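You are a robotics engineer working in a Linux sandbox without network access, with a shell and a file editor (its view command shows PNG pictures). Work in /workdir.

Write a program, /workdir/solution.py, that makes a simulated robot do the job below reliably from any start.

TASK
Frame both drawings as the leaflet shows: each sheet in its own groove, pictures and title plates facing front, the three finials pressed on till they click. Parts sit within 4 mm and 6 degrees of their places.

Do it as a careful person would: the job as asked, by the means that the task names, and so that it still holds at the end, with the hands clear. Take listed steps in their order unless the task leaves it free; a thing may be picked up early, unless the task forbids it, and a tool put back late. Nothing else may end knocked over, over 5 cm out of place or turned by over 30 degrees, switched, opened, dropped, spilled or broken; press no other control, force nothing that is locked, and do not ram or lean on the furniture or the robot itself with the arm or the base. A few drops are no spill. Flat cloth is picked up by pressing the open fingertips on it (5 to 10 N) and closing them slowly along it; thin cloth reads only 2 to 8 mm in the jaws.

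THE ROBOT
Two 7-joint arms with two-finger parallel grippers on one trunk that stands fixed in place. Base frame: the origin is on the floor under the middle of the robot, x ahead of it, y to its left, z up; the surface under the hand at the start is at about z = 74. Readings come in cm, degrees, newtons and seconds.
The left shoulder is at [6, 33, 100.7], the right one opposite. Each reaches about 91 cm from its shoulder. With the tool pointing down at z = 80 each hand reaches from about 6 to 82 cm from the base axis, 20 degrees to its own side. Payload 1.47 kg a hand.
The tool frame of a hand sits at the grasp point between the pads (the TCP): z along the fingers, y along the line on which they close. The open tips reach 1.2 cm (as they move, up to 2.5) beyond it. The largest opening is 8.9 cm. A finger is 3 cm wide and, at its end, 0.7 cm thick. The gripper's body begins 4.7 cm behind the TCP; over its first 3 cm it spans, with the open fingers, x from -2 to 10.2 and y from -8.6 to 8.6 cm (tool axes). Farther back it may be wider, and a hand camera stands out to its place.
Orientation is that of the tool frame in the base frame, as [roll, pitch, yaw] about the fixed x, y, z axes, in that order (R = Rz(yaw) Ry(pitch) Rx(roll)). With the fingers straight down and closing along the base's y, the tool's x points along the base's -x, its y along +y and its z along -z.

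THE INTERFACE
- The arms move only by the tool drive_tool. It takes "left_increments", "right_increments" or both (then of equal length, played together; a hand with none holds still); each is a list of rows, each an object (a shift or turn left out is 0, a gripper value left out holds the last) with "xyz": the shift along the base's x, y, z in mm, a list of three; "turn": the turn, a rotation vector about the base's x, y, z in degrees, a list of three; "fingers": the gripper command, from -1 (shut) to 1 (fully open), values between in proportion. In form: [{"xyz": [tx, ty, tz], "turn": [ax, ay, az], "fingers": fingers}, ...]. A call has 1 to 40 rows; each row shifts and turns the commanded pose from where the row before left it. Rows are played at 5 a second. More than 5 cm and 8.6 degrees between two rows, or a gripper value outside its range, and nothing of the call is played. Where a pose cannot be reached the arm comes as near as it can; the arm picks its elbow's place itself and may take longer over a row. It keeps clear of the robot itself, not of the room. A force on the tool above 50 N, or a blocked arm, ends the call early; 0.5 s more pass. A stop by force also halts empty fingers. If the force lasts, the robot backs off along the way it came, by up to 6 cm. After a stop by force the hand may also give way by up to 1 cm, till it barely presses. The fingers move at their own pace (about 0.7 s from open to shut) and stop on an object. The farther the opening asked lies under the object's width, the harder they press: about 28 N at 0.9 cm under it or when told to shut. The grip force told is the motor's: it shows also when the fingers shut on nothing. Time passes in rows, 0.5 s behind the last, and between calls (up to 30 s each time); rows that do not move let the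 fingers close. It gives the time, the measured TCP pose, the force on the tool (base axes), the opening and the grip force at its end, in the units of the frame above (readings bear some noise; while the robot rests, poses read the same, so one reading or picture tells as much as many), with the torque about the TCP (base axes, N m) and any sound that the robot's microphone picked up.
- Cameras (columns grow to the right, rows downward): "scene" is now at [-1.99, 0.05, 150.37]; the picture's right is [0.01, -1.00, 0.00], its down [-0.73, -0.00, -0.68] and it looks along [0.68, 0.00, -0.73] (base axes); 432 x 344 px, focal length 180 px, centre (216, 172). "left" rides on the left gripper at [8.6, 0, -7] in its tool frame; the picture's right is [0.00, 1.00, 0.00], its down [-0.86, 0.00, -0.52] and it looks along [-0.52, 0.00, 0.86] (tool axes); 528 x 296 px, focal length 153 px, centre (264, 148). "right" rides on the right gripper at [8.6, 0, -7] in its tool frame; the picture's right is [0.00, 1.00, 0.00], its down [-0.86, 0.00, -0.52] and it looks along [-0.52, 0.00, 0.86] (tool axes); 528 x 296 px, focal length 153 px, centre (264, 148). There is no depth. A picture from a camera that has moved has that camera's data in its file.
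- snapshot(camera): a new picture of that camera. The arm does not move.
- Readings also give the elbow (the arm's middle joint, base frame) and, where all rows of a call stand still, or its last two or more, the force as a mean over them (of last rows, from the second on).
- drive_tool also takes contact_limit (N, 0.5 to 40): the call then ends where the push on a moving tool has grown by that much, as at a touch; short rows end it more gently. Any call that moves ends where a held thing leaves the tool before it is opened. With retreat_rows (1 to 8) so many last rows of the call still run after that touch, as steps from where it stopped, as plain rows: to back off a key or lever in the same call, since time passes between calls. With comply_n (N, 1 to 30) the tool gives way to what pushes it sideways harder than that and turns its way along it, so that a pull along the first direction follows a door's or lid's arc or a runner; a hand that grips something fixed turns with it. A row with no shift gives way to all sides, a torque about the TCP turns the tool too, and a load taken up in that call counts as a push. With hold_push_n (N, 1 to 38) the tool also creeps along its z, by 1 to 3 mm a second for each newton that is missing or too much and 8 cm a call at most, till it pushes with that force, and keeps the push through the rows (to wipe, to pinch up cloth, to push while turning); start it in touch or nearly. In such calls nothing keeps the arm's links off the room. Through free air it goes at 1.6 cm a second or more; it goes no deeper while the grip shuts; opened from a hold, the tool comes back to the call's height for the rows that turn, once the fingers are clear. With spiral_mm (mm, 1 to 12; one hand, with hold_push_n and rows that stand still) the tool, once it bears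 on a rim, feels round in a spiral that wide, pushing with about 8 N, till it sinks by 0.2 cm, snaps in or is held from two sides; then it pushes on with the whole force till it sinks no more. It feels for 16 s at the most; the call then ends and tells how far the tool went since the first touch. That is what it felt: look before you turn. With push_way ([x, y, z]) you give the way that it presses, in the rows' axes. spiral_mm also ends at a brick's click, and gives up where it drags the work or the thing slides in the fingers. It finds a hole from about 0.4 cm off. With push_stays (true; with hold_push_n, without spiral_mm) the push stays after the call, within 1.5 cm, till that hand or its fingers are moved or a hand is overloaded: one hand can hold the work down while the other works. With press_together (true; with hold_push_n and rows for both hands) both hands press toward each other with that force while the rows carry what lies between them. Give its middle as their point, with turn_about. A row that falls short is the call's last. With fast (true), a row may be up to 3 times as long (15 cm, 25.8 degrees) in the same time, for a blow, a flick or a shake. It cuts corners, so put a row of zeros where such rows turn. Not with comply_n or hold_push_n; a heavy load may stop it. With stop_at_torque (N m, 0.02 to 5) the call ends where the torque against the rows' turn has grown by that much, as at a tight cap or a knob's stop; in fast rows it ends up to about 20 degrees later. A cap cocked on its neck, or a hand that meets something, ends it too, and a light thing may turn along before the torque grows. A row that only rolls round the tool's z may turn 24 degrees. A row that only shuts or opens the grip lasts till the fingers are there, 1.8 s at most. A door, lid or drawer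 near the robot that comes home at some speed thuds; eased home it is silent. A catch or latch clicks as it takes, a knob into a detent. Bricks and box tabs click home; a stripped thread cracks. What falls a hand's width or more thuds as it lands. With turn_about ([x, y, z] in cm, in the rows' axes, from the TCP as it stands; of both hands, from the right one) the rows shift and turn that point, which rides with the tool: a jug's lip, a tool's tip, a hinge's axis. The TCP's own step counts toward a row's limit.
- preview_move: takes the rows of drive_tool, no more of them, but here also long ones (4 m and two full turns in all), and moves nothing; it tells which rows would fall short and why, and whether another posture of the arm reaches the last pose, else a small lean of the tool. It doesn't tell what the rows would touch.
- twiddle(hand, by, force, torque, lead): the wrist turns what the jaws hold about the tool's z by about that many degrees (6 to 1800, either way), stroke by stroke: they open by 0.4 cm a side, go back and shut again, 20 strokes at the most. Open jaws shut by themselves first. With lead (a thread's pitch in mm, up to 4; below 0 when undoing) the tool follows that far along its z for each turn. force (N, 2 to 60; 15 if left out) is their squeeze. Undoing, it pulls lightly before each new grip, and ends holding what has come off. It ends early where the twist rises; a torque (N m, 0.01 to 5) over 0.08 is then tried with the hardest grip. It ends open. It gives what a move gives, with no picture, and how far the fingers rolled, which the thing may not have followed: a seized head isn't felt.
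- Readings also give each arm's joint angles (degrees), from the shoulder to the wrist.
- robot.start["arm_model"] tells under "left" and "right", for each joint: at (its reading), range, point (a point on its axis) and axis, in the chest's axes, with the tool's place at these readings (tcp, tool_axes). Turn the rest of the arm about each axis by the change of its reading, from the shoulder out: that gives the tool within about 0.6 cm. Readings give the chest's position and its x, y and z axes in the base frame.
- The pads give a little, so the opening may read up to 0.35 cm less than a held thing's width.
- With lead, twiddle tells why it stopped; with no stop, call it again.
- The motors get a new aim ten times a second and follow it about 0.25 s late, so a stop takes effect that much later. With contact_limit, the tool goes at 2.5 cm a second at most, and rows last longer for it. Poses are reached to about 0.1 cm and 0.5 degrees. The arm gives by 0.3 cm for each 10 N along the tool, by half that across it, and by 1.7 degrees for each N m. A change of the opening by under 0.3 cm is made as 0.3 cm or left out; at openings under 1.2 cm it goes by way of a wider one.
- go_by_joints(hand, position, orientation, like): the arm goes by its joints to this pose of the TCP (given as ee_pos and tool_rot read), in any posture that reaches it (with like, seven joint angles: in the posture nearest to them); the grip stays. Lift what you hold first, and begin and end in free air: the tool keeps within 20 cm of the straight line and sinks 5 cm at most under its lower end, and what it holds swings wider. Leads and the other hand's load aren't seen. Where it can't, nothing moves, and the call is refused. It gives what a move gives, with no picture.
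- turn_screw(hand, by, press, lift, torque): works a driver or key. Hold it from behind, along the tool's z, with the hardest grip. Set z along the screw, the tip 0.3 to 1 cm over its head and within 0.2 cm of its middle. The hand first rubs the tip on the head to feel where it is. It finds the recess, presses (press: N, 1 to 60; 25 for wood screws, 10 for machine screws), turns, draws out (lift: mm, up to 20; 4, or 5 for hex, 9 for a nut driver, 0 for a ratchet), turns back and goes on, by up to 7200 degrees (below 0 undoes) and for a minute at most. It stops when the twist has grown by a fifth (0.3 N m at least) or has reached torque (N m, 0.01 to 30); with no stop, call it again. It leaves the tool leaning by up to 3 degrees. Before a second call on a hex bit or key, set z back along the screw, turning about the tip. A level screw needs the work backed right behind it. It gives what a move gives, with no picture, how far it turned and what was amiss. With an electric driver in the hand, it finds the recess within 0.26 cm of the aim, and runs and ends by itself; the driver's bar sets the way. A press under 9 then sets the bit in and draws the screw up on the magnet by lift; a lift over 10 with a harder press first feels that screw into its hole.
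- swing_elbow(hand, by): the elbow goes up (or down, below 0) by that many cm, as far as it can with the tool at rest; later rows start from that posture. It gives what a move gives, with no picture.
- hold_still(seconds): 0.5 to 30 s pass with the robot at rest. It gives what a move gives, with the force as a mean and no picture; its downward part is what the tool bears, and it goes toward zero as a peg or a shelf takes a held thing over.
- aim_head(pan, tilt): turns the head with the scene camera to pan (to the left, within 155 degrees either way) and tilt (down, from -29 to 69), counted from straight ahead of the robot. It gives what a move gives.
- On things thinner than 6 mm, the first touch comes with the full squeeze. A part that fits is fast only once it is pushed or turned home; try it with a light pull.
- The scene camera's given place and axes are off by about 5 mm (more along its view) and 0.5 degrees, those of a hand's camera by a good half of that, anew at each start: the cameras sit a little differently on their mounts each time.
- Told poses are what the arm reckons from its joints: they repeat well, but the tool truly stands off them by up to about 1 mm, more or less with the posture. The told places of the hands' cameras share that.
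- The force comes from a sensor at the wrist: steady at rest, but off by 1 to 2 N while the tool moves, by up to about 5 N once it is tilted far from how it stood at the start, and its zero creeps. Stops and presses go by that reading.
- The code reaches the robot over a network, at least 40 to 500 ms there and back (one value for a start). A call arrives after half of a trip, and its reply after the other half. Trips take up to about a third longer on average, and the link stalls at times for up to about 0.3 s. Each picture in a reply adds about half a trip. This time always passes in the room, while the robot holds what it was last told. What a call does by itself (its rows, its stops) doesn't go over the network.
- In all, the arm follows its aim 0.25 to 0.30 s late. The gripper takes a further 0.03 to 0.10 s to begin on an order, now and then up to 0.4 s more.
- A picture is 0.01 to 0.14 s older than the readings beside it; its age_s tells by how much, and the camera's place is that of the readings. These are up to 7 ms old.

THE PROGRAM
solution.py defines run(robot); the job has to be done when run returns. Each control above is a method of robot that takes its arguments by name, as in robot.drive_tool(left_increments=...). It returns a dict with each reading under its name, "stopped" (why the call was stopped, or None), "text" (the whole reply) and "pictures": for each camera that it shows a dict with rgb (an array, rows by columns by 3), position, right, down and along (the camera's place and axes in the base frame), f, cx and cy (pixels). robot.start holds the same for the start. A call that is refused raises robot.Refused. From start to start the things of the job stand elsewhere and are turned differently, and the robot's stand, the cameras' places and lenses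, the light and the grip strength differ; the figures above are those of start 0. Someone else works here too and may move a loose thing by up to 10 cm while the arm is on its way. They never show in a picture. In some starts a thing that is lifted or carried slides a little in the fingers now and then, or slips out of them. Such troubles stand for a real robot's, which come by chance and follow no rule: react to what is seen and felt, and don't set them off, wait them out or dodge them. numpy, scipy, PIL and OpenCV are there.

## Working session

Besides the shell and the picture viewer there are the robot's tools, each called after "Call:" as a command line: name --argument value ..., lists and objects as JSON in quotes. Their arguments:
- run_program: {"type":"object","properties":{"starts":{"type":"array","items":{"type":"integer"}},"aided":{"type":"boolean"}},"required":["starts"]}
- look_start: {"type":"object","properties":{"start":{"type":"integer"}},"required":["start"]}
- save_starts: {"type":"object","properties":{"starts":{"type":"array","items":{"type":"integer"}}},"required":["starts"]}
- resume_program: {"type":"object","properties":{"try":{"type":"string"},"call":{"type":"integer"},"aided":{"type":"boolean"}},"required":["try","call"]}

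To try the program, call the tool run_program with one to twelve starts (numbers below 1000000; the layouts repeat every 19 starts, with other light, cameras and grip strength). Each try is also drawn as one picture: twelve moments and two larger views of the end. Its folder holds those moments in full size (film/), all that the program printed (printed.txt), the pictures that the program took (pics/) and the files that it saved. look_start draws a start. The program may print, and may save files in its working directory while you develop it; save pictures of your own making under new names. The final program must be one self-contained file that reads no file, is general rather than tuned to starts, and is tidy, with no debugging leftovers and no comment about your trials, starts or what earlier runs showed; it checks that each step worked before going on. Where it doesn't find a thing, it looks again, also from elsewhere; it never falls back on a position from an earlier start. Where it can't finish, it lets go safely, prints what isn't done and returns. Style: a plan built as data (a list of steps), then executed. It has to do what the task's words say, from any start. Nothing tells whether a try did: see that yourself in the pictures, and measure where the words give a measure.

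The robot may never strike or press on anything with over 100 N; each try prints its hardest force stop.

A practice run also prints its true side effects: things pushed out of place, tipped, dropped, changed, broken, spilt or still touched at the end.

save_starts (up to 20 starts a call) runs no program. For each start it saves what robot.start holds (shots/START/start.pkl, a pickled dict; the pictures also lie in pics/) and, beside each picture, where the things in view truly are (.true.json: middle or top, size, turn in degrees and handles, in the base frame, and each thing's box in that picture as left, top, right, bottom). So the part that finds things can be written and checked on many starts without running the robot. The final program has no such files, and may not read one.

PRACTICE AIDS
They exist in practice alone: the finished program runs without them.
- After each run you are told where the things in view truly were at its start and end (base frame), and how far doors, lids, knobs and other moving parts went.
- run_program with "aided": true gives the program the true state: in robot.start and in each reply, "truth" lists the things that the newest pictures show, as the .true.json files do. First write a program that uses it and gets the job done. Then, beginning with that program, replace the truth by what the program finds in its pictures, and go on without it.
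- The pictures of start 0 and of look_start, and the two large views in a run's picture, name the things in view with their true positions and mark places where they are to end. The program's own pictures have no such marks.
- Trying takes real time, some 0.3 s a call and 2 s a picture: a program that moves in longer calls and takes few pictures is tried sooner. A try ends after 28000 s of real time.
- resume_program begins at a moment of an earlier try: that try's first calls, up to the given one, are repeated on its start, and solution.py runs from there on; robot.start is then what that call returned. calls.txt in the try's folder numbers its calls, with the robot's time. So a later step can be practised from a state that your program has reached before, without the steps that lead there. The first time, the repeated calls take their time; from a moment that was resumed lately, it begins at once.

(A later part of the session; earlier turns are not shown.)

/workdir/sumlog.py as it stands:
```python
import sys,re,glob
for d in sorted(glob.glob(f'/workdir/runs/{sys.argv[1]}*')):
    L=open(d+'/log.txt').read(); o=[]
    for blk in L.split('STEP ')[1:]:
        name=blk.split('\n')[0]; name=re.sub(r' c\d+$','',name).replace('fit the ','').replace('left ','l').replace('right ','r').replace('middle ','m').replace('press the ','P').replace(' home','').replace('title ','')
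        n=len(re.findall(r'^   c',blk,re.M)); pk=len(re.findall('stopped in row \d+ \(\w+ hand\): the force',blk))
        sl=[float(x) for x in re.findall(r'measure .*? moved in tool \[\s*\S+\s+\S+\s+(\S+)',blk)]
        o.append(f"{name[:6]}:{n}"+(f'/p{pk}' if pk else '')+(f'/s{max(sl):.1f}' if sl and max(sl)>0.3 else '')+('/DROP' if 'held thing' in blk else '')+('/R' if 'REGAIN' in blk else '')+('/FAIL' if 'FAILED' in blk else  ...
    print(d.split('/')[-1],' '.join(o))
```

Call:
run_program --starts '[95,96,97,98,99,100,101,102,103,104,105,106]'

```text
start 95: the program ran to its end; ended at 1103 s after 518 calls; force stops 0; side effects: none; picture: runs/066_start95/film.png
truly, at the start (base frame, cm): frame plinth middle [64.2, 3.3, 75.2], turned -112.0 degrees; end post middle [69.0, 29.0, 82.9], turned -90.0 degrees; middle post middle [69.0, 23.2, 82.9], turned -90.0 degrees; end post middle [66.8, -41.7, 82.6], turned -72.0 degrees; glazing pane middle [65.5, 39.0, 81.1], turned -90.0 degrees; window mount middle [60.8, 39.0, 81.2], turned -90.0 degrees; pot study middle [56.5, 39.0, 81.1], turned -90.0 degrees; backing board middle [70.0, 39.0, 81.1], turned -90.0 degrees; gold title plate middle [56.5, 29.0, 76.4], turned -90.0 degrees; glazing pane middle [65.5, -33.0, 81.1], turned -90.0 degrees; window mount middle [60.8, -33.0, 81.2], turned -90.0 degrees; leaf study middle [56.5, -33.0, 81.1], turned -90.0 degrees; backing board middle [70.0, -33.0, 81.1], turned -90.0 degrees; silver title plate middle [56.5, -23.0, 76.4], turned -90.0 degrees; top rail middle [67.0, -17.1, 77.2], turned 0.0 degrees; finial middle [62.0, 29.0, 77.3], turned -90.0 degrees
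truly, at the end (base frame, cm): frame plinth middle [54.1, 3.0, 75.2], turned -96.0 degrees; end post middle [56.7, 15.0, 83.5], turned -95.0 degrees; middle post middle [55.5, 2.9, 83.5], turned -96.0 degrees; end post middle [54.3, -9.3, 83.5], turned 84.0 degrees; glazing pane middle [55.1, 9.0, 83.2], turned -96.0 degrees; window mount middle [55.8, 8.9, 83.2], turned -96.0 degrees; pot study middle [56.4, 8.9, 83.2], turned -96.0 degrees; gold title plate middle [51.6, 9.3, 76.8], turned -96.0 degrees; glazing pane middle [54.0, -3.1, 83.2], turned -96.0 degrees; window mount middle [54.5, -3.2, 83.2], turned -96.0 degrees; leaf study middle [55.2, -3.2, 83.2], turned -96.0 degrees; silver title plate middle [50.3, -2.7, 76.8], turned -96.0 degrees; top rail middle [55.5, 2.8, 90.6], turned -96.0 degrees; finial middle [56.7, 15.0, 92.7], turned -95.0 degrees; finial middle [55.5, 2.9, 92.7], turned -96.0 degrees
The frame is built.
calls 518 views 113 cpu 268

start 96: the program ran to its end; ended at 1111 s after 618 calls; force stops 0; side effects: none; picture: runs/066_start96/film.png
truly, at the start (base frame, cm): frame plinth middle [64.6, -6.8, 75.2], turned -65.0 degrees; end post middle [64.0, 19.0, 82.9], turned -90.0 degrees; middle post middle [64.0, 13.2, 82.9], turned -90.0 degrees; end post middle [64.0, -33.0, 82.9], turned 90.0 degrees; glazing pane middle [60.5, 29.0, 81.1], turned -90.0 degrees; window mount middle [55.8, 29.0, 81.2], turned -90.0 degrees; pot study middle [51.5, 29.0, 81.1], turned -90.0 degrees; backing board middle [65.0, 29.0, 81.1], turned -90.0 degrees; gold title plate middle [51.5, 19.0, 76.4], turned -90.0 degrees; glazing pane middle [60.5, -43.0, 81.1], turned -90.0 degrees; window mount middle [55.8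, -43.0, 81.2], turned -90.0 degrees; leaf study middle [51.5, -43.0, 81.1], turned -90.0 degrees; backing board middle [65.0, -43.0, 81.1], turned -90.0 degrees; silver title plate middle [51.5, -33.0, 76.4], turned -90.0 degrees; top rail middle [62.0, -27.1, 77.2], turned 0.0 degrees; finial middle [57.0, 19.0, 77.3], turned -90.0 degrees
truly, at the end (base frame, cm): frame plinth middle [51.9, -7.0, 75.2], turned -90.0 degrees; end post middle [53.2, 5.2, 83.5], turned -90.0 degrees; middle post middle [53.3, -7.0, 83.5], turned -90.0 degrees; end post middle [53.4, -19.2, 83.5], turned 90.0 degrees; glazing pane middle [52.3, -0.9, 83.2], turned -90.0 degrees; window mount middle [53.0, -0.8, 83.2], turned -90.0 degrees; pot study middle [53.6, -0.9, 83.2], turned -90.0 degrees; gold title plate middle [48.7, -0.9, 76.8], turned -90.0 degrees; glazing pane middle [52.4, -13.1, 83.2], turned -90.0 degrees; window mount middle [53.1, -13.1, 83.2], turned -90.0 degrees; leaf study middle [53.7, -13.1, 83.2], turned -90.0 degrees; silver title plate middle [48.8, -13.1, 76.8], turned -90.0 degrees; top rail middle [53.3, -7.0, 90.6], turned -90.0 degrees; finial middle [53.2, 5.2, 92.7], turned -150.0 degrees; blue drape middle [61.4, 51.4, 75.8], its own corners [[58.1, 52.7, 74.1], [51.6, 45.3, 75.9], [67.4, 50.2, 74.1], [63.4, 59.7, 74.1]], 28% lying open
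fit the left title plate: the left title plate does not go in
The frame is built.
calls 618 views 117 cpu 126

start 97: the program ran to its end; ended at 2402 s after 1019 calls; force stops 0; side effects: drape was pushed out of place; picture: runs/066_start97/film.png
truly, at the start (base frame, cm): frame plinth middle [57.7, -1.2, 75.2], turned -174.0 degrees; end post middle [64.0, 29.0, 82.9], turned -90.0 degrees; middle post middle [64.0, 23.2, 82.9], turned -90.0 degrees; end post middle [64.0, -23.0, 82.9], turned 90.0 degrees; glazing pane middle [60.5, 39.0, 81.1], turned -90.0 degrees; window mount middle [55.8, 39.0, 81.2], turned -90.0 degrees; pot study middle [51.5, 39.0, 81.1], turned -90.0 degrees; backing board middle [65.0, 39.0, 81.1], turned -90.0 degrees; gold title plate middle [51.5, 29.0, 76.4], turned -90.0 degrees; glazing pane middle [60.5, -33.0, 81.1], turned -90.0 degrees; window mount middle [55.8, -33.0, 81.2], turned -90.0 degrees; leaf study middle [51.5, -33.0, 81.1], turned -90.0 degrees; backing board middle [65.0, -33.0, 81.1], turned -90.0 degrees; silver title plate middle [51.5, -23.0, 76.4], turned -90.0 degrees; top rail middle [62.0, -17.1, 77.2], turned 0.0 degrees; finial middle [57.0, 29.0, 77.3], turned -90.0 degrees
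truly, at the end (base frame, cm): frame plinth middle [51.9, 3.1, 75.2], turned -93.0 degrees; end post middle [53.9, 15.3, 83.5], turned -93.0 degrees; middle post middle [53.3, 3.0, 83.5], turned -92.0 degrees; end post middle [52.8, -9.1, 83.5], turned 87.0 degrees; window mount middle [53.3, 9.1, 83.2], turned -93.0 degrees; pot study middle [53.9, 9.3, 83.2], turned -93.0 degrees; backing board middle [54.5, 9.1, 83.2], turned -93.0 degrees; gold title plate middle [51.4, 28.9, 76.4], turned -90.0 degrees; glazing pane middle [52.1, -3.0, 83.2], turned -93.0 degrees; window mount middle [52.7, -3.1, 83.2], turned -93.0 degrees; leaf study middle [53.4, -3.0, 83.2], turned -93.0 degrees; backing board middle [54.0, -3.1, 83.2], turned -93.0 degrees; silver title plate middle [51.5, -23.0, 76.4], turned -90.0 degrees; top rail middle [62.0, -17.1, 77.2], turned 0.0 degrees; finial middle [56.9, 28.9, 77.3], turned -90.0 degrees; finial middle [56.9, 23.1, 77.3], turned -90.0 degrees
fit the left pane: the left hand lost what it held
fit the left pane: the left pane could not be raised
fit the left pane: the left pane does not come to lie well
fit the left pane: the left pane does not come to lie well
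fit the left pane: the left pane does not come to lie well
fit the left pane: the left pane does not come to lie well
fit the left pane: the left pane is not to be found
fit the left pane: the left pane is not to be found
Not done: fit the left pane; fit the top rail; fit the right finial; fit the left finial; fit the middle finial; fit the left title plate; fit the right title plate; take the hands clear
calls 1019 views 220 cpu 711

start 98: the program ran to its end; ended at 970 s after 570 calls; force stops 0; side effects: none; picture: runs/066_start98/film.png
truly, at the start (base frame, cm): frame plinth middle [63.2, 10.7, 75.2], turned 164.0 degrees; end post middle [68.3, 35.9, 82.9], turned -91.0 degrees; middle post middle [68.2, 30.1, 82.9], turned -91.0 degrees; end post middle [72.7, -30.2, 76.9], turned 133.0 degrees; glazing pane middle [65.0, 46.0, 81.1], turned -91.0 degrees; window mount middle [60.4, 46.1, 81.2], turned -91.0 degrees; pot study middle [56.0, 46.2, 81.1], turned -91.0 degrees; backing board middle [69.5, 45.9, 81.1], turned -91.0 degrees; gold title plate middle [55.8, 36.2, 76.4], turned -91.0 degrees; glazing pane middle [65.5, -28.0, 81.1], turned -90.0 degrees; window mount middle [60.8, -28.0, 81.2], turned -90.0 degrees; leaf study middle [56.5, -28.0, 81.1], turned -90.0 degrees; backing board middle [69.7, -28.0, 81.1], turned -90.0 degrees; silver title plate middle [56.5, -18.0, 76.4], turned -90.0 degrees; top rail middle [67.0, -12.1, 77.2], turned 0.0 degrees; finial middle [61.3, 36.1, 77.3], turned -91.0 degrees
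truly, at the end (base frame, cm): frame plinth middle [54.3, 8.9, 75.2], turned -92.0 degrees; end post middle [56.1, 21.1, 83.5], turned -92.0 degrees; middle post middle [55.7, 8.8, 83.5], turned -92.0 degrees; end post middle [55.4, -3.3, 83.5], turned 88.0 degrees; glazing pane middle [55.0, 14.9, 83.2], turned -92.0 degrees; window mount middle [55.6, 14.9, 83.2], turned -91.0 degrees; pot study middle [56.2, 14.9, 83.2], turned -92.0 degrees; gold title plate middle [51.4, 15.0, 76.8], turned -92.0 degrees; glazing pane middle [54.6, 2.8, 83.2], turned -92.0 degrees; window mount middle [55.2, 2.8, 83.2], turned -92.0 degrees; leaf study middle [55.9, 2.8, 83.2], turned -92.0 degrees; silver title plate middle [51.1, 2.9, 76.8], turned -91.0 degrees; top rail middle [55.8, 8.9, 90.6], turned -92.0 degrees; finial middle [55.4, -3.3, 92.7], turned -58.0 degrees
The frame is built.
calls 570 views 117 cpu 410

start 99: the program ran to its end; ended at 1363 s after 665 calls; force stops 0; side effects: none; picture: runs/066_start99/film.png
truly, at the start (base frame, cm): frame plinth middle [63.1, 2.8, 75.2], turned -90.0 degrees; end post middle [73.1, 57.3, 75.8], turned -98.0 degrees; middle post middle [69.0, 23.2, 82.9], turned -90.0 degrees; end post middle [68.7, -23.3, 82.9], turned 90.0 degrees; glazing pane middle [65.5, 39.0, 81.1], turned -90.0 degrees; window mount middle [60.8, 39.0, 81.2], turned -90.0 degrees; pot study middle [56.5, 39.0, 81.1], turned -90.0 degrees; backing board middle [70.0, 39.0, 81.1], turned -90.0 degrees; gold title plate middle [56.5, 29.0, 76.4], turned -90.0 degrees; glazing pane middle [65.1, -33.3, 81.1], turned -90.0 degrees; window mount middle [60.4, -33.2, 81.2], turned -90.0 degrees; leaf study middle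 [56.1, -33.2, 81.1], turned -90.0 degrees; backing board middle [69.6, -33.3, 81.1], turned -90.0 degrees; silver title plate middle [56.2, -23.2, 76.4], turned -90.0 degrees; top rail middle [66.7, -17.4, 77.2], turned 0.0 degrees; finial middle [62.0, 29.0, 77.3], turned -90.0 degrees
truly, at the end (base frame, cm): frame plinth middle [53.9, 3.0, 75.2], turned -90.0 degrees; end post middle [55.3, 15.2, 83.5], turned -91.0 degrees; middle post middle [55.3, 3.0, 83.5], turned -91.0 degrees; end post middle [55.3, -9.2, 83.5], turned 90.0 degrees; glazing pane middle [54.4, 9.1, 83.2], turned -90.0 degrees; window mount middle [55.0, 9.1, 83.2], turned -90.0 degrees; pot study middle [55.6, 9.1, 83.2], turned -90.0 degrees; gold title plate middle [50.8, 9.0, 76.8], turned -91.0 degrees; glazing pane middle [54.3, -3.1, 83.2], turned -90.0 degrees; window mount middle [55.0, -3.2, 83.2], turned -90.0 degrees; leaf study middle [55.6, -3.1, 83.2], turned -90.0 degrees; silver title plate middle [50.8, -3.1, 76.8], turned -90.0 degrees; top rail middle [55.3, 3.0, 90.6], turned -90.0 degrees
fit the left title plate: the left title plate does not go in
The frame is built.
calls 665 views 123 cpu 395

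start 100: the program ran to its end; ended at 853 s after 609 calls; force stops 0; side effects: none; picture: runs/066_start100/film.png
truly, at the start (base frame, cm): frame plinth middle [57.9, 0.1, 75.2], turned 167.0 degrees; end post middle [64.0, 24.0, 82.9], turned -90.0 degrees; middle post middle [64.0, 18.2, 82.9], turned -90.0 degrees; end post middle [62.8, -28.6, 82.9], turned 94.0 degrees; glazing pane middle [60.5, 34.0, 81.1], turned -90.0 degrees; window mount middle [55.8, 34.0, 81.2], turned -90.0 degrees; pot study middle [51.5, 34.0, 81.1], turned -90.0 degrees; backing board middle [65.0, 34.0, 81.1], turned -90.0 degrees; gold title plate middle [51.5, 24.0, 76.4], turned -90.0 degrees; glazing pane middle [60.1, -38.8, 81.1], turned -86.0 degrees; window mount middle [55.5, -39.2, 81.2], turned -86.0 degrees; leaf study middle [51.2, -39.5, 81.1], turned -86.0 degrees; backing board middle [64.6, -38.5, 81.1], turned -86.0 degrees; silver title plate middle [50.4, -29.6, 76.4], turned -86.0 degrees; top rail middle [60.4, -22.9, 77.2], turned 4.0 degrees; finial middle [57.0, 24.0, 77.3], turned -90.0 degrees
truly, at the end (base frame, cm): frame plinth middle [51.2, -2.5, 75.2], turned -90.0 degrees; end post middle [52.7, 9.7, 83.5], turned -90.0 degrees; middle post middle [52.7, -2.5, 83.5], turned -90.0 degrees; end post middle [52.5, -14.7, 83.5], turned 91.0 degrees; glazing pane middle [51.8, 3.5, 83.2], turned -91.0 degrees; window mount middle [52.4, 3.6, 83.2], turned -91.0 degrees; pot study middle [53.0, 3.5, 83.2], turned -91.0 degrees; gold title plate middle [48.1, 3.7, 76.8], turned -90.0 degrees; glazing pane middle [51.7, -8.7, 83.2], turned -91.0 degrees; window mount middle [52.3, -8.6, 83.2], turned -91.0 degrees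; leaf study middle [52.9, -8.6, 83.2], turned -91.0 degrees; silver title plate middle [48.2, -8.6, 76.8], turned -90.0 degrees; top rail middle [52.7, -2.5, 90.6], turned -90.0 degrees; finial middle [52.7, 9.7, 92.7], turned -112.0 degrees
fit the left title plate: the left title plate does not go in
The frame is built.
calls 609 views 113 cpu 68

start 101: the program ran to its end; ended at 904 s after 621 calls; force stops 0; side effects: none; picture: runs/066_start101/film.png
truly, at the start (base frame, cm): frame plinth middle [65.2, 1.5, 75.2], turned -150.0 degrees; end post middle [69.0, 29.0, 82.9], turned -90.0 degrees; middle post middle [69.0, 23.2, 82.9], turned -90.0 degrees; end post middle [69.0, -23.0, 82.9], turned 90.0 degrees; glazing pane middle [65.5, 39.0, 81.1], turned -90.0 degrees; window mount middle [60.8, 39.0, 81.2], turned -90.0 degrees; pot study middle [56.5, 39.0, 81.1], turned -90.0 degrees; backing board middle [70.0, 39.0, 81.1], turned -90.0 degrees; gold title plate middle [56.5, 29.0, 76.4], turned -90.0 degrees; glazing pane middle [65.5, -33.0, 81.1], turned -90.0 degrees; window mount middle [60.8, -33.0, 81.2], turned -90.0 degrees; leaf study middle [56.5, -33.0, 81.1], turned -90.0 degrees; backing board middle [70.0, -33.0, 81.1], turned -90.0 degrees; silver title plate middle [56.5, -23.0, 76.4], turned -90.0 degrees; top rail middle [67.0, -17.1, 77.2], turned 0.0 degrees; finial middle [60.1, 28.1, 76.7], turned 89.0 degrees
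truly, at the end (base frame, cm): frame plinth middle [54.0, 2.8, 75.2], turned -91.0 degrees; end post middle [55.6, 15.0, 83.5], turned -91.0 degrees; middle post middle [55.4, 2.8, 83.5], turned -91.0 degrees; end post middle [55.1, -9.4, 83.5], turned 89.0 degrees; glazing pane middle [54.6, 8.9, 83.2], turned -91.0 degrees; window mount middle [55.1, 8.9, 83.2], turned -91.0 degrees; pot study middle [55.8, 8.9, 83.2], turned -91.0 degrees; gold title plate middle [51.0, 9.0, 76.8], turned -91.0 degrees; glazing pane middle [54.3, -3.2, 83.2], turned -91.0 degrees; window mount middle [55.0, -3.2, 83.2], turned -91.0 degrees; leaf study middle [55.6, -3.2, 83.2], turned -91.0 degrees; silver title plate middle [50.7, -3.2, 76.8], turned -92.0 degrees; top rail middle [55.4, 2.8, 90.6], turned -91.0 degrees; finial middle [55.4, 2.8, 92.7], turned -91.0 degrees
fit the left title plate: the left title plate does not go in
The frame is built.
calls 621 views 115 cpu 95

start 102: the program ran to its end; ended at 763 s after 495 calls; force stops 0; side effects: none; picture: runs/066_start102/film.png
truly, at the start (base frame, cm): frame plinth middle [57.2, -3.0, 75.2], turned -26.0 degrees; end post middle [64.0, 24.0, 82.9], turned -90.0 degrees; middle post middle [64.0, 18.2, 82.9], turned -90.0 degrees; end post middle [63.3, -31.7, 82.9], turned 87.0 degrees; glazing pane middle [60.5, 34.0, 81.1], turned -90.0 degrees; window mount middle [55.8, 34.0, 81.2], turned -90.0 degrees; pot study middle [51.5, 34.0, 81.1], turned -90.0 degrees; backing board middle [65.0, 34.0, 81.1], turned -90.0 degrees; gold title plate middle [51.5, 24.0, 76.4], turned -90.0 degrees; glazing pane middle [59.3, -41.5, 81.1], turned -93.0 degrees; window mount middle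 [54.6, -41.2, 81.2], turned -93.0 degrees; leaf study middle [50.3, -41.0, 81.1], turned -93.0 degrees; backing board middle [63.8, -41.7, 81.1], turned -93.0 degrees; silver title plate middle [50.8, -31.0, 76.4], turned -93.0 degrees; top rail middle [61.6, -25.7, 77.2], turned -3.0 degrees; finial middle [57.0, 24.0, 77.3], turned -90.0 degrees
truly, at the end (base frame, cm): frame plinth middle [51.1, -3.8, 75.2], turned -86.0 degrees; end post middle [51.6, 8.5, 83.5], turned -86.0 degrees; middle post middle [52.6, -3.7, 83.5], turned 94.0 degrees; end post middle [53.5, -15.8, 83.5], turned 95.0 degrees; glazing pane middle [51.2, 2.4, 83.2], turned -86.0 degrees; window mount middle [51.8, 2.4, 83.2], turned -86.0 degrees; pot study middle [52.4, 2.5, 83.2], turned -86.0 degrees; gold title plate middle [47.6, 2.1, 76.8], turned -86.0 degrees; glazing pane middle [52.1, -9.9, 83.2], turned -86.0 degrees; window mount middle [52.7, -9.8, 83.2], turned -86.0 degrees; leaf study middle [53.3, -9.7, 83.2], turned -86.0 degrees; silver title plate middle [48.5, -10.1, 76.8], turned -86.0 degrees; top rail middle [52.5, -3.7, 90.6], turned -86.0 degrees; finial middle [51.6, 8.5, 92.7], turned -131.0 degrees; right frame board middle [61.1, -35.5, 75.3], turned -93.0 degrees
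The frame is built.
calls 495 views 106 cpu 68

start 103: the program ran to its end; ended at 2073 s after 734 calls; force stops 0; side effects: drape was pushed out of place; picture: runs/066_start103/film.png
truly, at the start (base frame, cm): frame plinth middle [68.9, -17.1, 75.2], turned -3.0 degrees; end post middle [74.0, 19.0, 82.9], turned -90.0 degrees; middle post middle [74.0, 13.2, 82.9], turned -90.0 degrees; end post middle [74.0, -33.0, 82.9], turned 90.0 degrees; glazing pane middle [70.5, 29.0, 81.1], turned -90.0 degrees; window mount middle [65.8, 29.0, 81.2], turned -90.0 degrees; pot study middle [61.5, 29.0, 81.1], turned -90.0 degrees; backing board middle [75.0, 29.0, 81.1], turned -90.0 degrees; gold title plate middle [61.5, 19.0, 76.4], turned -90.0 degrees; glazing pane middle [70.5, -43.0, 81.1], turned -90.0 degrees; window mount middle [65.8, -43.0, 81.2], turned -90.0 degrees; leaf study middle [61.5, -43.0, 81.1], turned -90.0 degrees; backing board middle [75.0, -43.0, 81.1], turned -90.0 degrees; silver title plate middle [61.5, -33.0, 76.4], turned -90.0 degrees; top rail middle [72.0, -27.1, 77.2], turned 0.0 degrees; finial middle [67.0, 19.0, 77.3], turned -90.0 degrees
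truly, at the end (base frame, cm): frame plinth middle [54.1, -6.8, 75.2], turned -89.0 degrees; end post middle [55.1, 5.4, 83.5], turned -89.0 degrees; middle post middle [55.5, -6.8, 83.5], turned -88.0 degrees; end post middle [55.8, -19.0, 83.5], turned 91.0 degrees; glazing pane middle [70.2, 28.1, 81.1], turned -92.0 degrees; window mount middle [66.0, 28.2, 81.1], turned -92.0 degrees; pot study middle [61.4, 28.3, 81.1], turned -92.0 degrees; backing board middle [57.9, 47.7, 74.1], turned -93.0 degrees; gold title plate middle [61.1, 18.4, 76.4], turned -92.0 degrees; glazing pane middle [70.5, -43.0, 81.1], turned -90.0 degrees; window mount middle [65.8, -43.0, 81.2], turned -90.0 degrees; leaf study middle [61.5, -43.0, 81.1], turned -90.0 degrees; backing board middle [56.6, -12.8, 83.2], turned -89.0 degrees; silver title plate middle [61.5, -33.0, 76.4], turned -90.0 degrees; top rail middle [72.0, -27.1, 77.2], turned 0.0 degrees; finial middle [66.7, 18.2, 77.3], turned -92.0 degrees
set the plinth ready: the plinth is not where it was
fit the left backing: the left hand lost what it held
fit the left backing: the left backing does not come to lie well
fit the left backing: the left backing does not come to lie well
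fit the left backing: the left backing is not to be found
fit the left backing: the left backing is not to be found
fit the left backing: the left backing is not to be found
Not done: fit the left backing; fit the left drawing; fit the right drawing; fit the left mount; fit the right mount; fit the left pane; fit the right pane; fit the top rail; fit the right finial; fit the left finial; fit the middle finial; fit the left title plate; fit the right title plate; take the hands clear
calls 734 views 177 cpu 989

start 104: the program ran to its end; ended at 905 s after 504 calls; force stops 0; side effects: none; picture: runs/066_start104/film.png
truly, at the start (base frame, cm): frame plinth middle [61.3, 0.5, 75.2], turned -178.0 degrees; end post middle [68.4, 24.0, 82.9], turned -92.0 degrees; middle post middle [68.2, 18.2, 82.9], turned -92.0 degrees; end post middle [61.6, -45.2, 82.5], turned -78.0 degrees; glazing pane middle [65.4, 34.1, 81.1], turned -92.0 degrees; window mount middle [60.7, 34.3, 81.2], turned -92.0 degrees; pot study middle [56.4, 34.5, 81.1], turned -92.0 degrees; backing board middle [69.8, 33.9, 81.1], turned -92.0 degrees; gold title plate middle [55.9, 24.5, 76.4], turned -92.0 degrees; glazing pane middle [65.5, -38.0, 81.1], turned -90.0 degrees; window mount middle [61.0, -37.9, 81.2], turned -90.0 degrees; leaf study middle [56.5, -38.0, 81.1], turned -90.0 degrees; backing board middle [70.0, -38.0, 81.1], turned -90.0 degrees; silver title plate middle [56.5, -28.0, 76.4], turned -90.0 degrees; top rail middle [67.0, -22.1, 77.2], turned 0.0 degrees; finial middle [61.6, 22.3, 76.7], turned -37.0 degrees
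truly, at the end (base frame, cm): frame plinth middle [54.0, -2.2, 75.2], turned -94.0 degrees; end post middle [56.2, 9.9, 83.5], turned -94.0 degrees; middle post middle [55.4, -2.3, 83.5], turned -94.0 degrees; end post middle [54.6, -14.4, 83.5], turned 86.0 degrees; glazing pane middle [54.8, 3.8, 83.2], turned -94.0 degrees; window mount middle [55.5, 3.8, 83.2], turned -94.0 degrees; pot study middle [56.1, 3.8, 83.2], turned -94.0 degrees; gold title plate middle [51.3, 4.2, 76.8], turned -94.0 degrees; glazing pane middle [54.1, -8.3, 83.2], turned -94.0 degrees; window mount middle [54.7, -8.3, 83.2], turned -94.0 degrees; leaf study middle [55.3, -8.4, 83.2], turned -94.0 degrees; silver title plate middle [50.5, -8.0, 76.8], turned -94.0 degrees; top rail middle [55.3, -2.3, 90.6], turned -94.0 degrees; finial middle [56.2, 9.9, 92.7], turned -75.0 degrees; finial middle [55.4, -2.3, 92.7], turned -80.0 degrees; finial middle [54.6, -14.4, 92.7], turned -75.0 degrees
The frame is built.
calls 504 views 113 cpu 219

start 105: the program ran to its end; ended at 949 s after 528 calls; force stops 0; side effects: none; picture: runs/066_start105/film.png
truly, at the start (base frame, cm): frame plinth middle [66.5, 3.8, 75.2], turned 101.0 degrees; end post middle [68.6, 30.5, 82.9], turned -91.0 degrees; middle post middle [68.6, 24.7, 82.9], turned -91.0 degrees; end post middle [69.0, -23.0, 82.9], turned 90.0 degrees; glazing pane middle [65.3, 40.6, 81.1], turned -91.0 degrees; window mount middle [60.6, 40.7, 81.2], turned -91.0 degrees; pot study middle [56.3, 40.7, 81.1], turned -91.0 degrees; backing board middle [69.8, 40.5, 81.1], turned -91.0 degrees; gold title plate middle [56.1, 30.7, 76.4], turned -91.0 degrees; glazing pane middle [65.5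, -33.0, 81.1], turned -90.0 degrees; window mount middle [60.8, -33.0, 81.2], turned -90.0 degrees; leaf study middle [56.5, -33.0, 81.1], turned -90.0 degrees; backing board middle [70.0, -33.0, 81.1], turned -90.0 degrees; silver title plate middle [56.5, -23.0, 76.4], turned -90.0 degrees; top rail middle [67.0, -17.1, 77.2], turned 0.0 degrees; finial middle [63.0, 30.2, 76.7], turned -9.0 degrees
truly, at the end (base frame, cm): frame plinth middle [54.2, 4.0, 75.2], turned -91.0 degrees; end post middle [55.8, 16.1, 83.5], turned -91.0 degrees; middle post middle [55.6, 3.9, 83.5], turned -92.0 degrees; end post middle [55.3, -8.2, 83.5], turned 89.0 degrees; glazing pane middle [54.8, 10.0, 83.2], turned -91.0 degrees; window mount middle [55.4, 10.0, 83.2], turned -91.0 degrees; pot study middle [56.0, 10.0, 83.2], turned -91.0 degrees; gold title plate middle [51.2, 10.1, 76.8], turned -92.0 degrees; glazing pane middle [54.5, -2.1, 83.2], turned -91.0 degrees; window mount middle [55.2, -2.1, 83.2], turned -91.0 degrees; leaf study middle [55.8, -2.1, 83.2], turned -91.0 degrees; silver title plate middle [50.9, -2.1, 76.8], turned -91.0 degrees; top rail middle [55.6, 3.9, 90.6], turned -91.0 degrees; finial middle [55.3, -8.2, 92.7], turned -49.0 degrees
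The frame is built.
calls 528 views 116 cpu 449

start 106: the program ran to its end; ended at 817 s after 493 calls; force stops 0; side effects: none; picture: runs/066_start106/film.png
truly, at the start (base frame, cm): frame plinth middle [65.9, 0.1, 75.2], turned -152.0 degrees; end post middle [68.0, 28.2, 82.9], turned -94.0 degrees; middle post middle [67.6, 22.5, 82.9], turned -94.0 degrees; end post middle [69.0, -23.0, 82.9], turned 90.0 degrees; glazing pane middle [65.1, 38.5, 81.1], turned -94.0 degrees; window mount middle [60.8, 38.7, 81.2], turned -94.0 degrees; pot study middle [56.2, 39.0, 81.1], turned -94.0 degrees; backing board middle [69.6, 38.2, 81.1], turned -94.0 degrees; gold title plate middle [55.5, 29.1, 76.4], turned -94.0 degrees; glazing pane middle [65.5, -33.0, 81.1], turned -90.0 degrees; window mount middle [60.8, -33.0, 81.2], turned -90.0 degrees; leaf study middle [56.5, -33.0, 81.1], turned -90.0 degrees; backing board middle [70.0, -33.0, 81.1], turned -90.0 degrees; silver title plate middle [56.5, -23.0, 76.4], turned -90.0 degrees; top rail middle [67.0, -17.1, 77.2], turned 0.0 degrees; finial middle [61.4, 31.0, 76.7], turned 28.0 degrees
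truly, at the end (base frame, cm): frame plinth middle [54.0, 2.9, 75.2], turned -95.0 degrees; end post middle [56.5, 14.9, 83.5], turned -95.0 degrees; middle post middle [55.4, 2.8, 83.5], turned -96.0 degrees; end post middle [54.3, -9.3, 83.5], turned 85.0 degrees; glazing pane middle [55.1, 8.9, 83.2], turned -95.0 degrees; window mount middle [55.7, 8.9, 83.2], turned -95.0 degrees; pot study middle [56.3, 8.8, 83.2], turned -95.0 degrees; gold title plate middle [51.5, 9.2, 76.8], turned -96.0 degrees; glazing pane middle [54.0, -3.2, 83.2], turned -95.0 degrees; window mount middle [54.6, -3.3, 83.2], turned -95.0 degrees; leaf study middle [55.2, -3.3, 83.2], turned -95.0 degrees; silver title plate middle [50.3, -2.8, 76.8], turned -95.0 degrees; top rail middle [55.4, 2.8, 90.6], turned -95.0 degrees; finial middle [54.3, -9.3, 92.7], turned -65.0 degrees
The frame is built.
calls 493 views 108 cpu 83
```

```bash
cd /workdir && python3 sumlog.py 066 2>/dev/null | cut -c1-260; sed -n '/STEP fit the left pane/,$p' runs/066_start97/log.txt | grep -v '^   c\|best_way_round\|resemblance\|find_stand\|anchor\|stripes\|presence\|^calls' | sed 's/ \[[0-9.]*s\]//; s/  */ /g' | cut -c1-150 | head -90
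```

```text
066_start100 find t:23 set th:10 lpost:22/p1 rpost:24/p2 mpost:27/p3 lbacki:20/p1 rbacki:21/p1 ldrawi:22 rdrawi:21 lmount:21 rmount:22 lpane:21 rpane:21 top ra:19 rfinia:27/p2 lfinia:27/p2 mfinia:28/p2 lplate:119/p26/s0.3/R rplate:45/p7 take t:1
066_start101 find t:23 set th:10 lpost:20/p1 rpost:22/p1 mpost:21/p1 lbacki:20/p1 rbacki:21/p1 ldrawi:21 rdrawi:21 lmount:21 rmount:22 lpane:22 rpane:21 top ra:19 rfinia:26/p2 lfinia:36/p1 mfinia:28/p2 lplate:158/p35/R rplate:19/p1 take t:1
066_start102 find t:23 set th:9 lpost:24/p2/s0.4 rpost:21/p1 mpost:21/p1 lbacki:20/p1 rbacki:22/p1 ldrawi:21 rdrawi:24/p1 lmount:21/s0.4 rmount:21 lpane:21/s0.8 rpane:22 top ra:19 rfinia:26/p2 lfinia:29/p2 mfinia:26/p2 lplate:37/p6 rplate:22/p2 take t:1
066_start103 find t:25 set th:23/R lpost:21/p1 rpost:21/p1 mpost:22/p1 lbacki:361/p23/DROP/R/FAIL rbacki:20/p1 lbacki:27/FAIL lbacki:25/FAIL
066_start104 find t:23 set th:10 lpost:20/p1 rpost:25/p1 mpost:25/p2 lbacki:20/p1 rbacki:21/p1 ldrawi:21 rdrawi:21 lmount:22 rmount:21 lpane:21 rpane:22 top ra:19 rfinia:27/p2 lfinia:48/p2 mfinia:28/p2 lplate:20 rplate:19 take t:1
066_start105 find t:23 set th:11 lpost:20/p1 rpost:21/p1 mpost:27/p3 lbacki:20/p1 rbacki:21/p1 ldrawi:21 rdrawi:22 lmount:21 rmount:21 lpane:22 rpane:22/s0.9 top ra:19 rfinia:48/p3 lfinia:48/p2 mfinia:27/p2 lplate:21 rplate:17 take t:1
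066_start106 find t:23 set th:10 lpost:20/p1 rpost:21/p1 mpost:21/p1 lbacki:20/p1 rbacki:21/p1 ldrawi:21 rdrawi:21 lmount:21 rmount:21 lpane:25/p2 rpane:22 top ra:19 rfinia:27/p2 lfinia:31/p1 mfinia:26/p2 lplate:38/p5 rplate:19 take t:1
066_start95 find t:23 set th:9 lpost:20/p1 rpost:25/p1 mpost:22/p1 lbacki:20/p1 rbacki:21/p1 ldrawi:21 rdrawi:21 lmount:22 rmount:21 lpane:21 rpane:22/s0.4 top ra:19 rfinia:46/p3 lfinia:29/p2 mfinia:27/p2 lplate:37/p5 rplate:19 take t:2
066_start96 find t:23 set th:10 lpost:28/p3 rpost:21/p1 mpost:21/p1 lbacki:20/p1 rbacki:21/p1 ldrawi:21 rdrawi:21 lmount:22 rmount:21 lpane:21 rpane:25/p1 top ra:19 rfinia:28/p2 lfinia:28/p2 mfinia:28/p2 lplate:129/p27/R rplate:37/p1 take t:3
066_start97 find t:23 set th:10 lpost:23/p2/s2.0 rpost:21/p1 mpost:21/p1 lbacki:20/p1 rbacki:22/p1 ldrawi:21 rdrawi:21 lmount:25/p1 rmount:21 lpane:205/p18/DROP/R/FAIL rpane:20 lpane:308/p19/R/FAIL lpane:26/FAIL
066_start98 find t:23 set th:10 lpost:20/p1 rpost:42/p2 mpost:28/p3 lbacki:20/p1 rbacki:22/p1 ldrawi:21 rdrawi:21 lmount:22 rmount:21 lpane:21 rpane:22 top ra:19 rfinia:48/p3 lfinia:30/p2 mfinia:28/p2 lplate:58/p10 rplate:17 take t:1
066_start99 find t:23 set th:9 lpost:45/p3 rpost:22/p1 mpost:21/p1 lbacki:20/p1 rbacki:21/p1 ldrawi:21 rdrawi:21 lmount:21 rmount:22 lpane:22/p1 rpane:21 top ra:19 rfinia:26/p2 lfinia:29/p2 mfinia:47/p3 lplate:155/p35/R rplate:19/p1 take t:2
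STEP fit the left pane c265
 choose_carry left cost 11.9 hold 0 w 0.3 cam 90 lean 0 -> 87 0 False
 REGAIN
 hunt left pane 0.82 [69.22 39.65 75.98] up [-0. -1. 0.]
 inspect left pane True 
 best_lift [69.28 39.71 76.06] inf 
 choose_carry False
 best_slide left cost 59 push op 6.0 lean 0 by [ 5.59 10.62 0. ]
 drag [74.87 50.33 76.06] -13
 hunt left pane 0.74 [72.97 50.39 75.3 ] up [-0.18 -0.98 -0.01]
 inspect left pane True 
 best_lift [72.97 50.39 75.3 ] inf 
 choose_carry False
 best_slide left cost 41 push op 6.0 lean 0 by [4.95 0.71 0. ]
 drag [77.92 51.1 75.3 ] -7
 inspect left pane True 
 best_lift [77.48 50.09 75.31] 26.5 left pry False lean 36
 choose_carry left cost 26.5 hold 0 w 0.3 cam 79 lean 30 -> -93 0 False LIFT op 3.0
 REGAIN
 hunt left pane 0.72 [77.96 50.2 75.16] up [-0.19 -0.98 -0.02]
 inspect left pane True 
 best_lift [77.96 50.2 75.16] inf 
 choose_carry False
 best_slide left cost 45 push op 6.0 lean 15 by [0.71 3.94 0. ]
 drag [78.67 54.13 75.16] -10
 hunt left pane 0.75 [78. 50.56 74.18] up [ 0. -1. 0.]
 inspect left pane True 
 best_lift [78. 50.56 74.18] inf 
 choose_carry False
 best_slide left cost 64 push op 6.0 lean 30 by [-3.93 0.75 0. ]
 drag [74.07 51.31 74.18] -11
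 inspect left pane True 
 best_lift [74.51 51.4 74.25] inf 
 choose_carry False
 best_slide left cost 37 push op 6.0 lean 0 by [ 3.92 -0.79 0. ]
 drag [78.43 50.61 74.25] -11
 inspect left pane True 
 best_lift [77.87 50.57 74.21] inf 
 choose_carry False
 best_slide left cost 67 push op 6.0 lean 30 by [-4. -0.05 0. ]
 drag [73.88 50.52 74.21] -14
 hunt left pane 0.75 [74.77 51.39 74.2 ] up [-0. 1. 0.]
 inspect left pane True 
 best_lift [74.77 51.39 74.2 ] inf 
 choose_carry False
 best_slide left cost 45 push op 6.0 lean 0 by [ 3.86 -1.05 0. ]
 drag [78.63 50.34 74.2 ] -15
 hunt left pane 0.76 [77.18 50.8 74.21] up [-0. 1. 0.]
 inspect left pane True 
 best_lift [77.18 50.8 74.21] inf 
 choose_carry False
 best_slide left cost 69 push op 6.0 lean 30 by [-3.8 1.26 0. ]
 drag [73.38 52.05 74.21] -18
 hunt left pane 0.73 [75.76 51.38 74.2 ] up [-0. -1. 0.]
 inspect left pane True 
 best_lift [75.76 51.38 74.2 ] inf 
 choose_carry False
 best_slide left cost 57 push op 6.0 lean 0 by [ 3.81 -1.22 0. ]
 drag [79.57 50.16 74.2 ] -18
 REGAIN
 inspect left pane True 
 best_lift [78.83 50.04 74.2 ] inf 
 choose_carry False
 best_slide left cost 62 push op 6.0 lean 30 by [-3.68 1.57 0. ]
 drag [75.15 51.61 74.2 ] -23
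 inspect left pane True 
 best_lift [75.77 51.56 74.23] inf 
 choose_carry False
 best_slide left cost 57 push op 6.0 lean 0 by [ 3.68 -1.58 0. ]
 drag [79.44 49.99 74.23] -23
 inspect left pane True 
 best_lift [78.55 50.24 74.21] inf 
 choose_carry False
 best_slide left cost 67 push op 6.0 lean 30 by [-3.58 1.78 0. ]
 drag [74.97 52.01 74.21] -26
 inspect left pane True 
 best_lift [75.43 51.73 74.2 ] inf 
 choose_carry False
 best_slide left cost 55 push op 6.0 lean 0 by [ 3.59 -1.77 0. ]
 drag [79.01 49.96 74.2 ] -26
 inspect left pane True 
 best_lift [78.66 50.06 74.18] inf 
 choose_carry False
 best_slide left cost 60 push op 6.0 lean 30 by [-3.46 2.01 0. ]
 drag [75.2 52.07 74.18] -30
 inspect left pane True 
 best_lift [75.88 51.81 74.21] inf 
 choose_carry False
 best_slide left cost 57 push op 6.0 lean 0 by [ 2.79 -2.87 0. ]
 drag [78.67 48.94 74.21] -31
```

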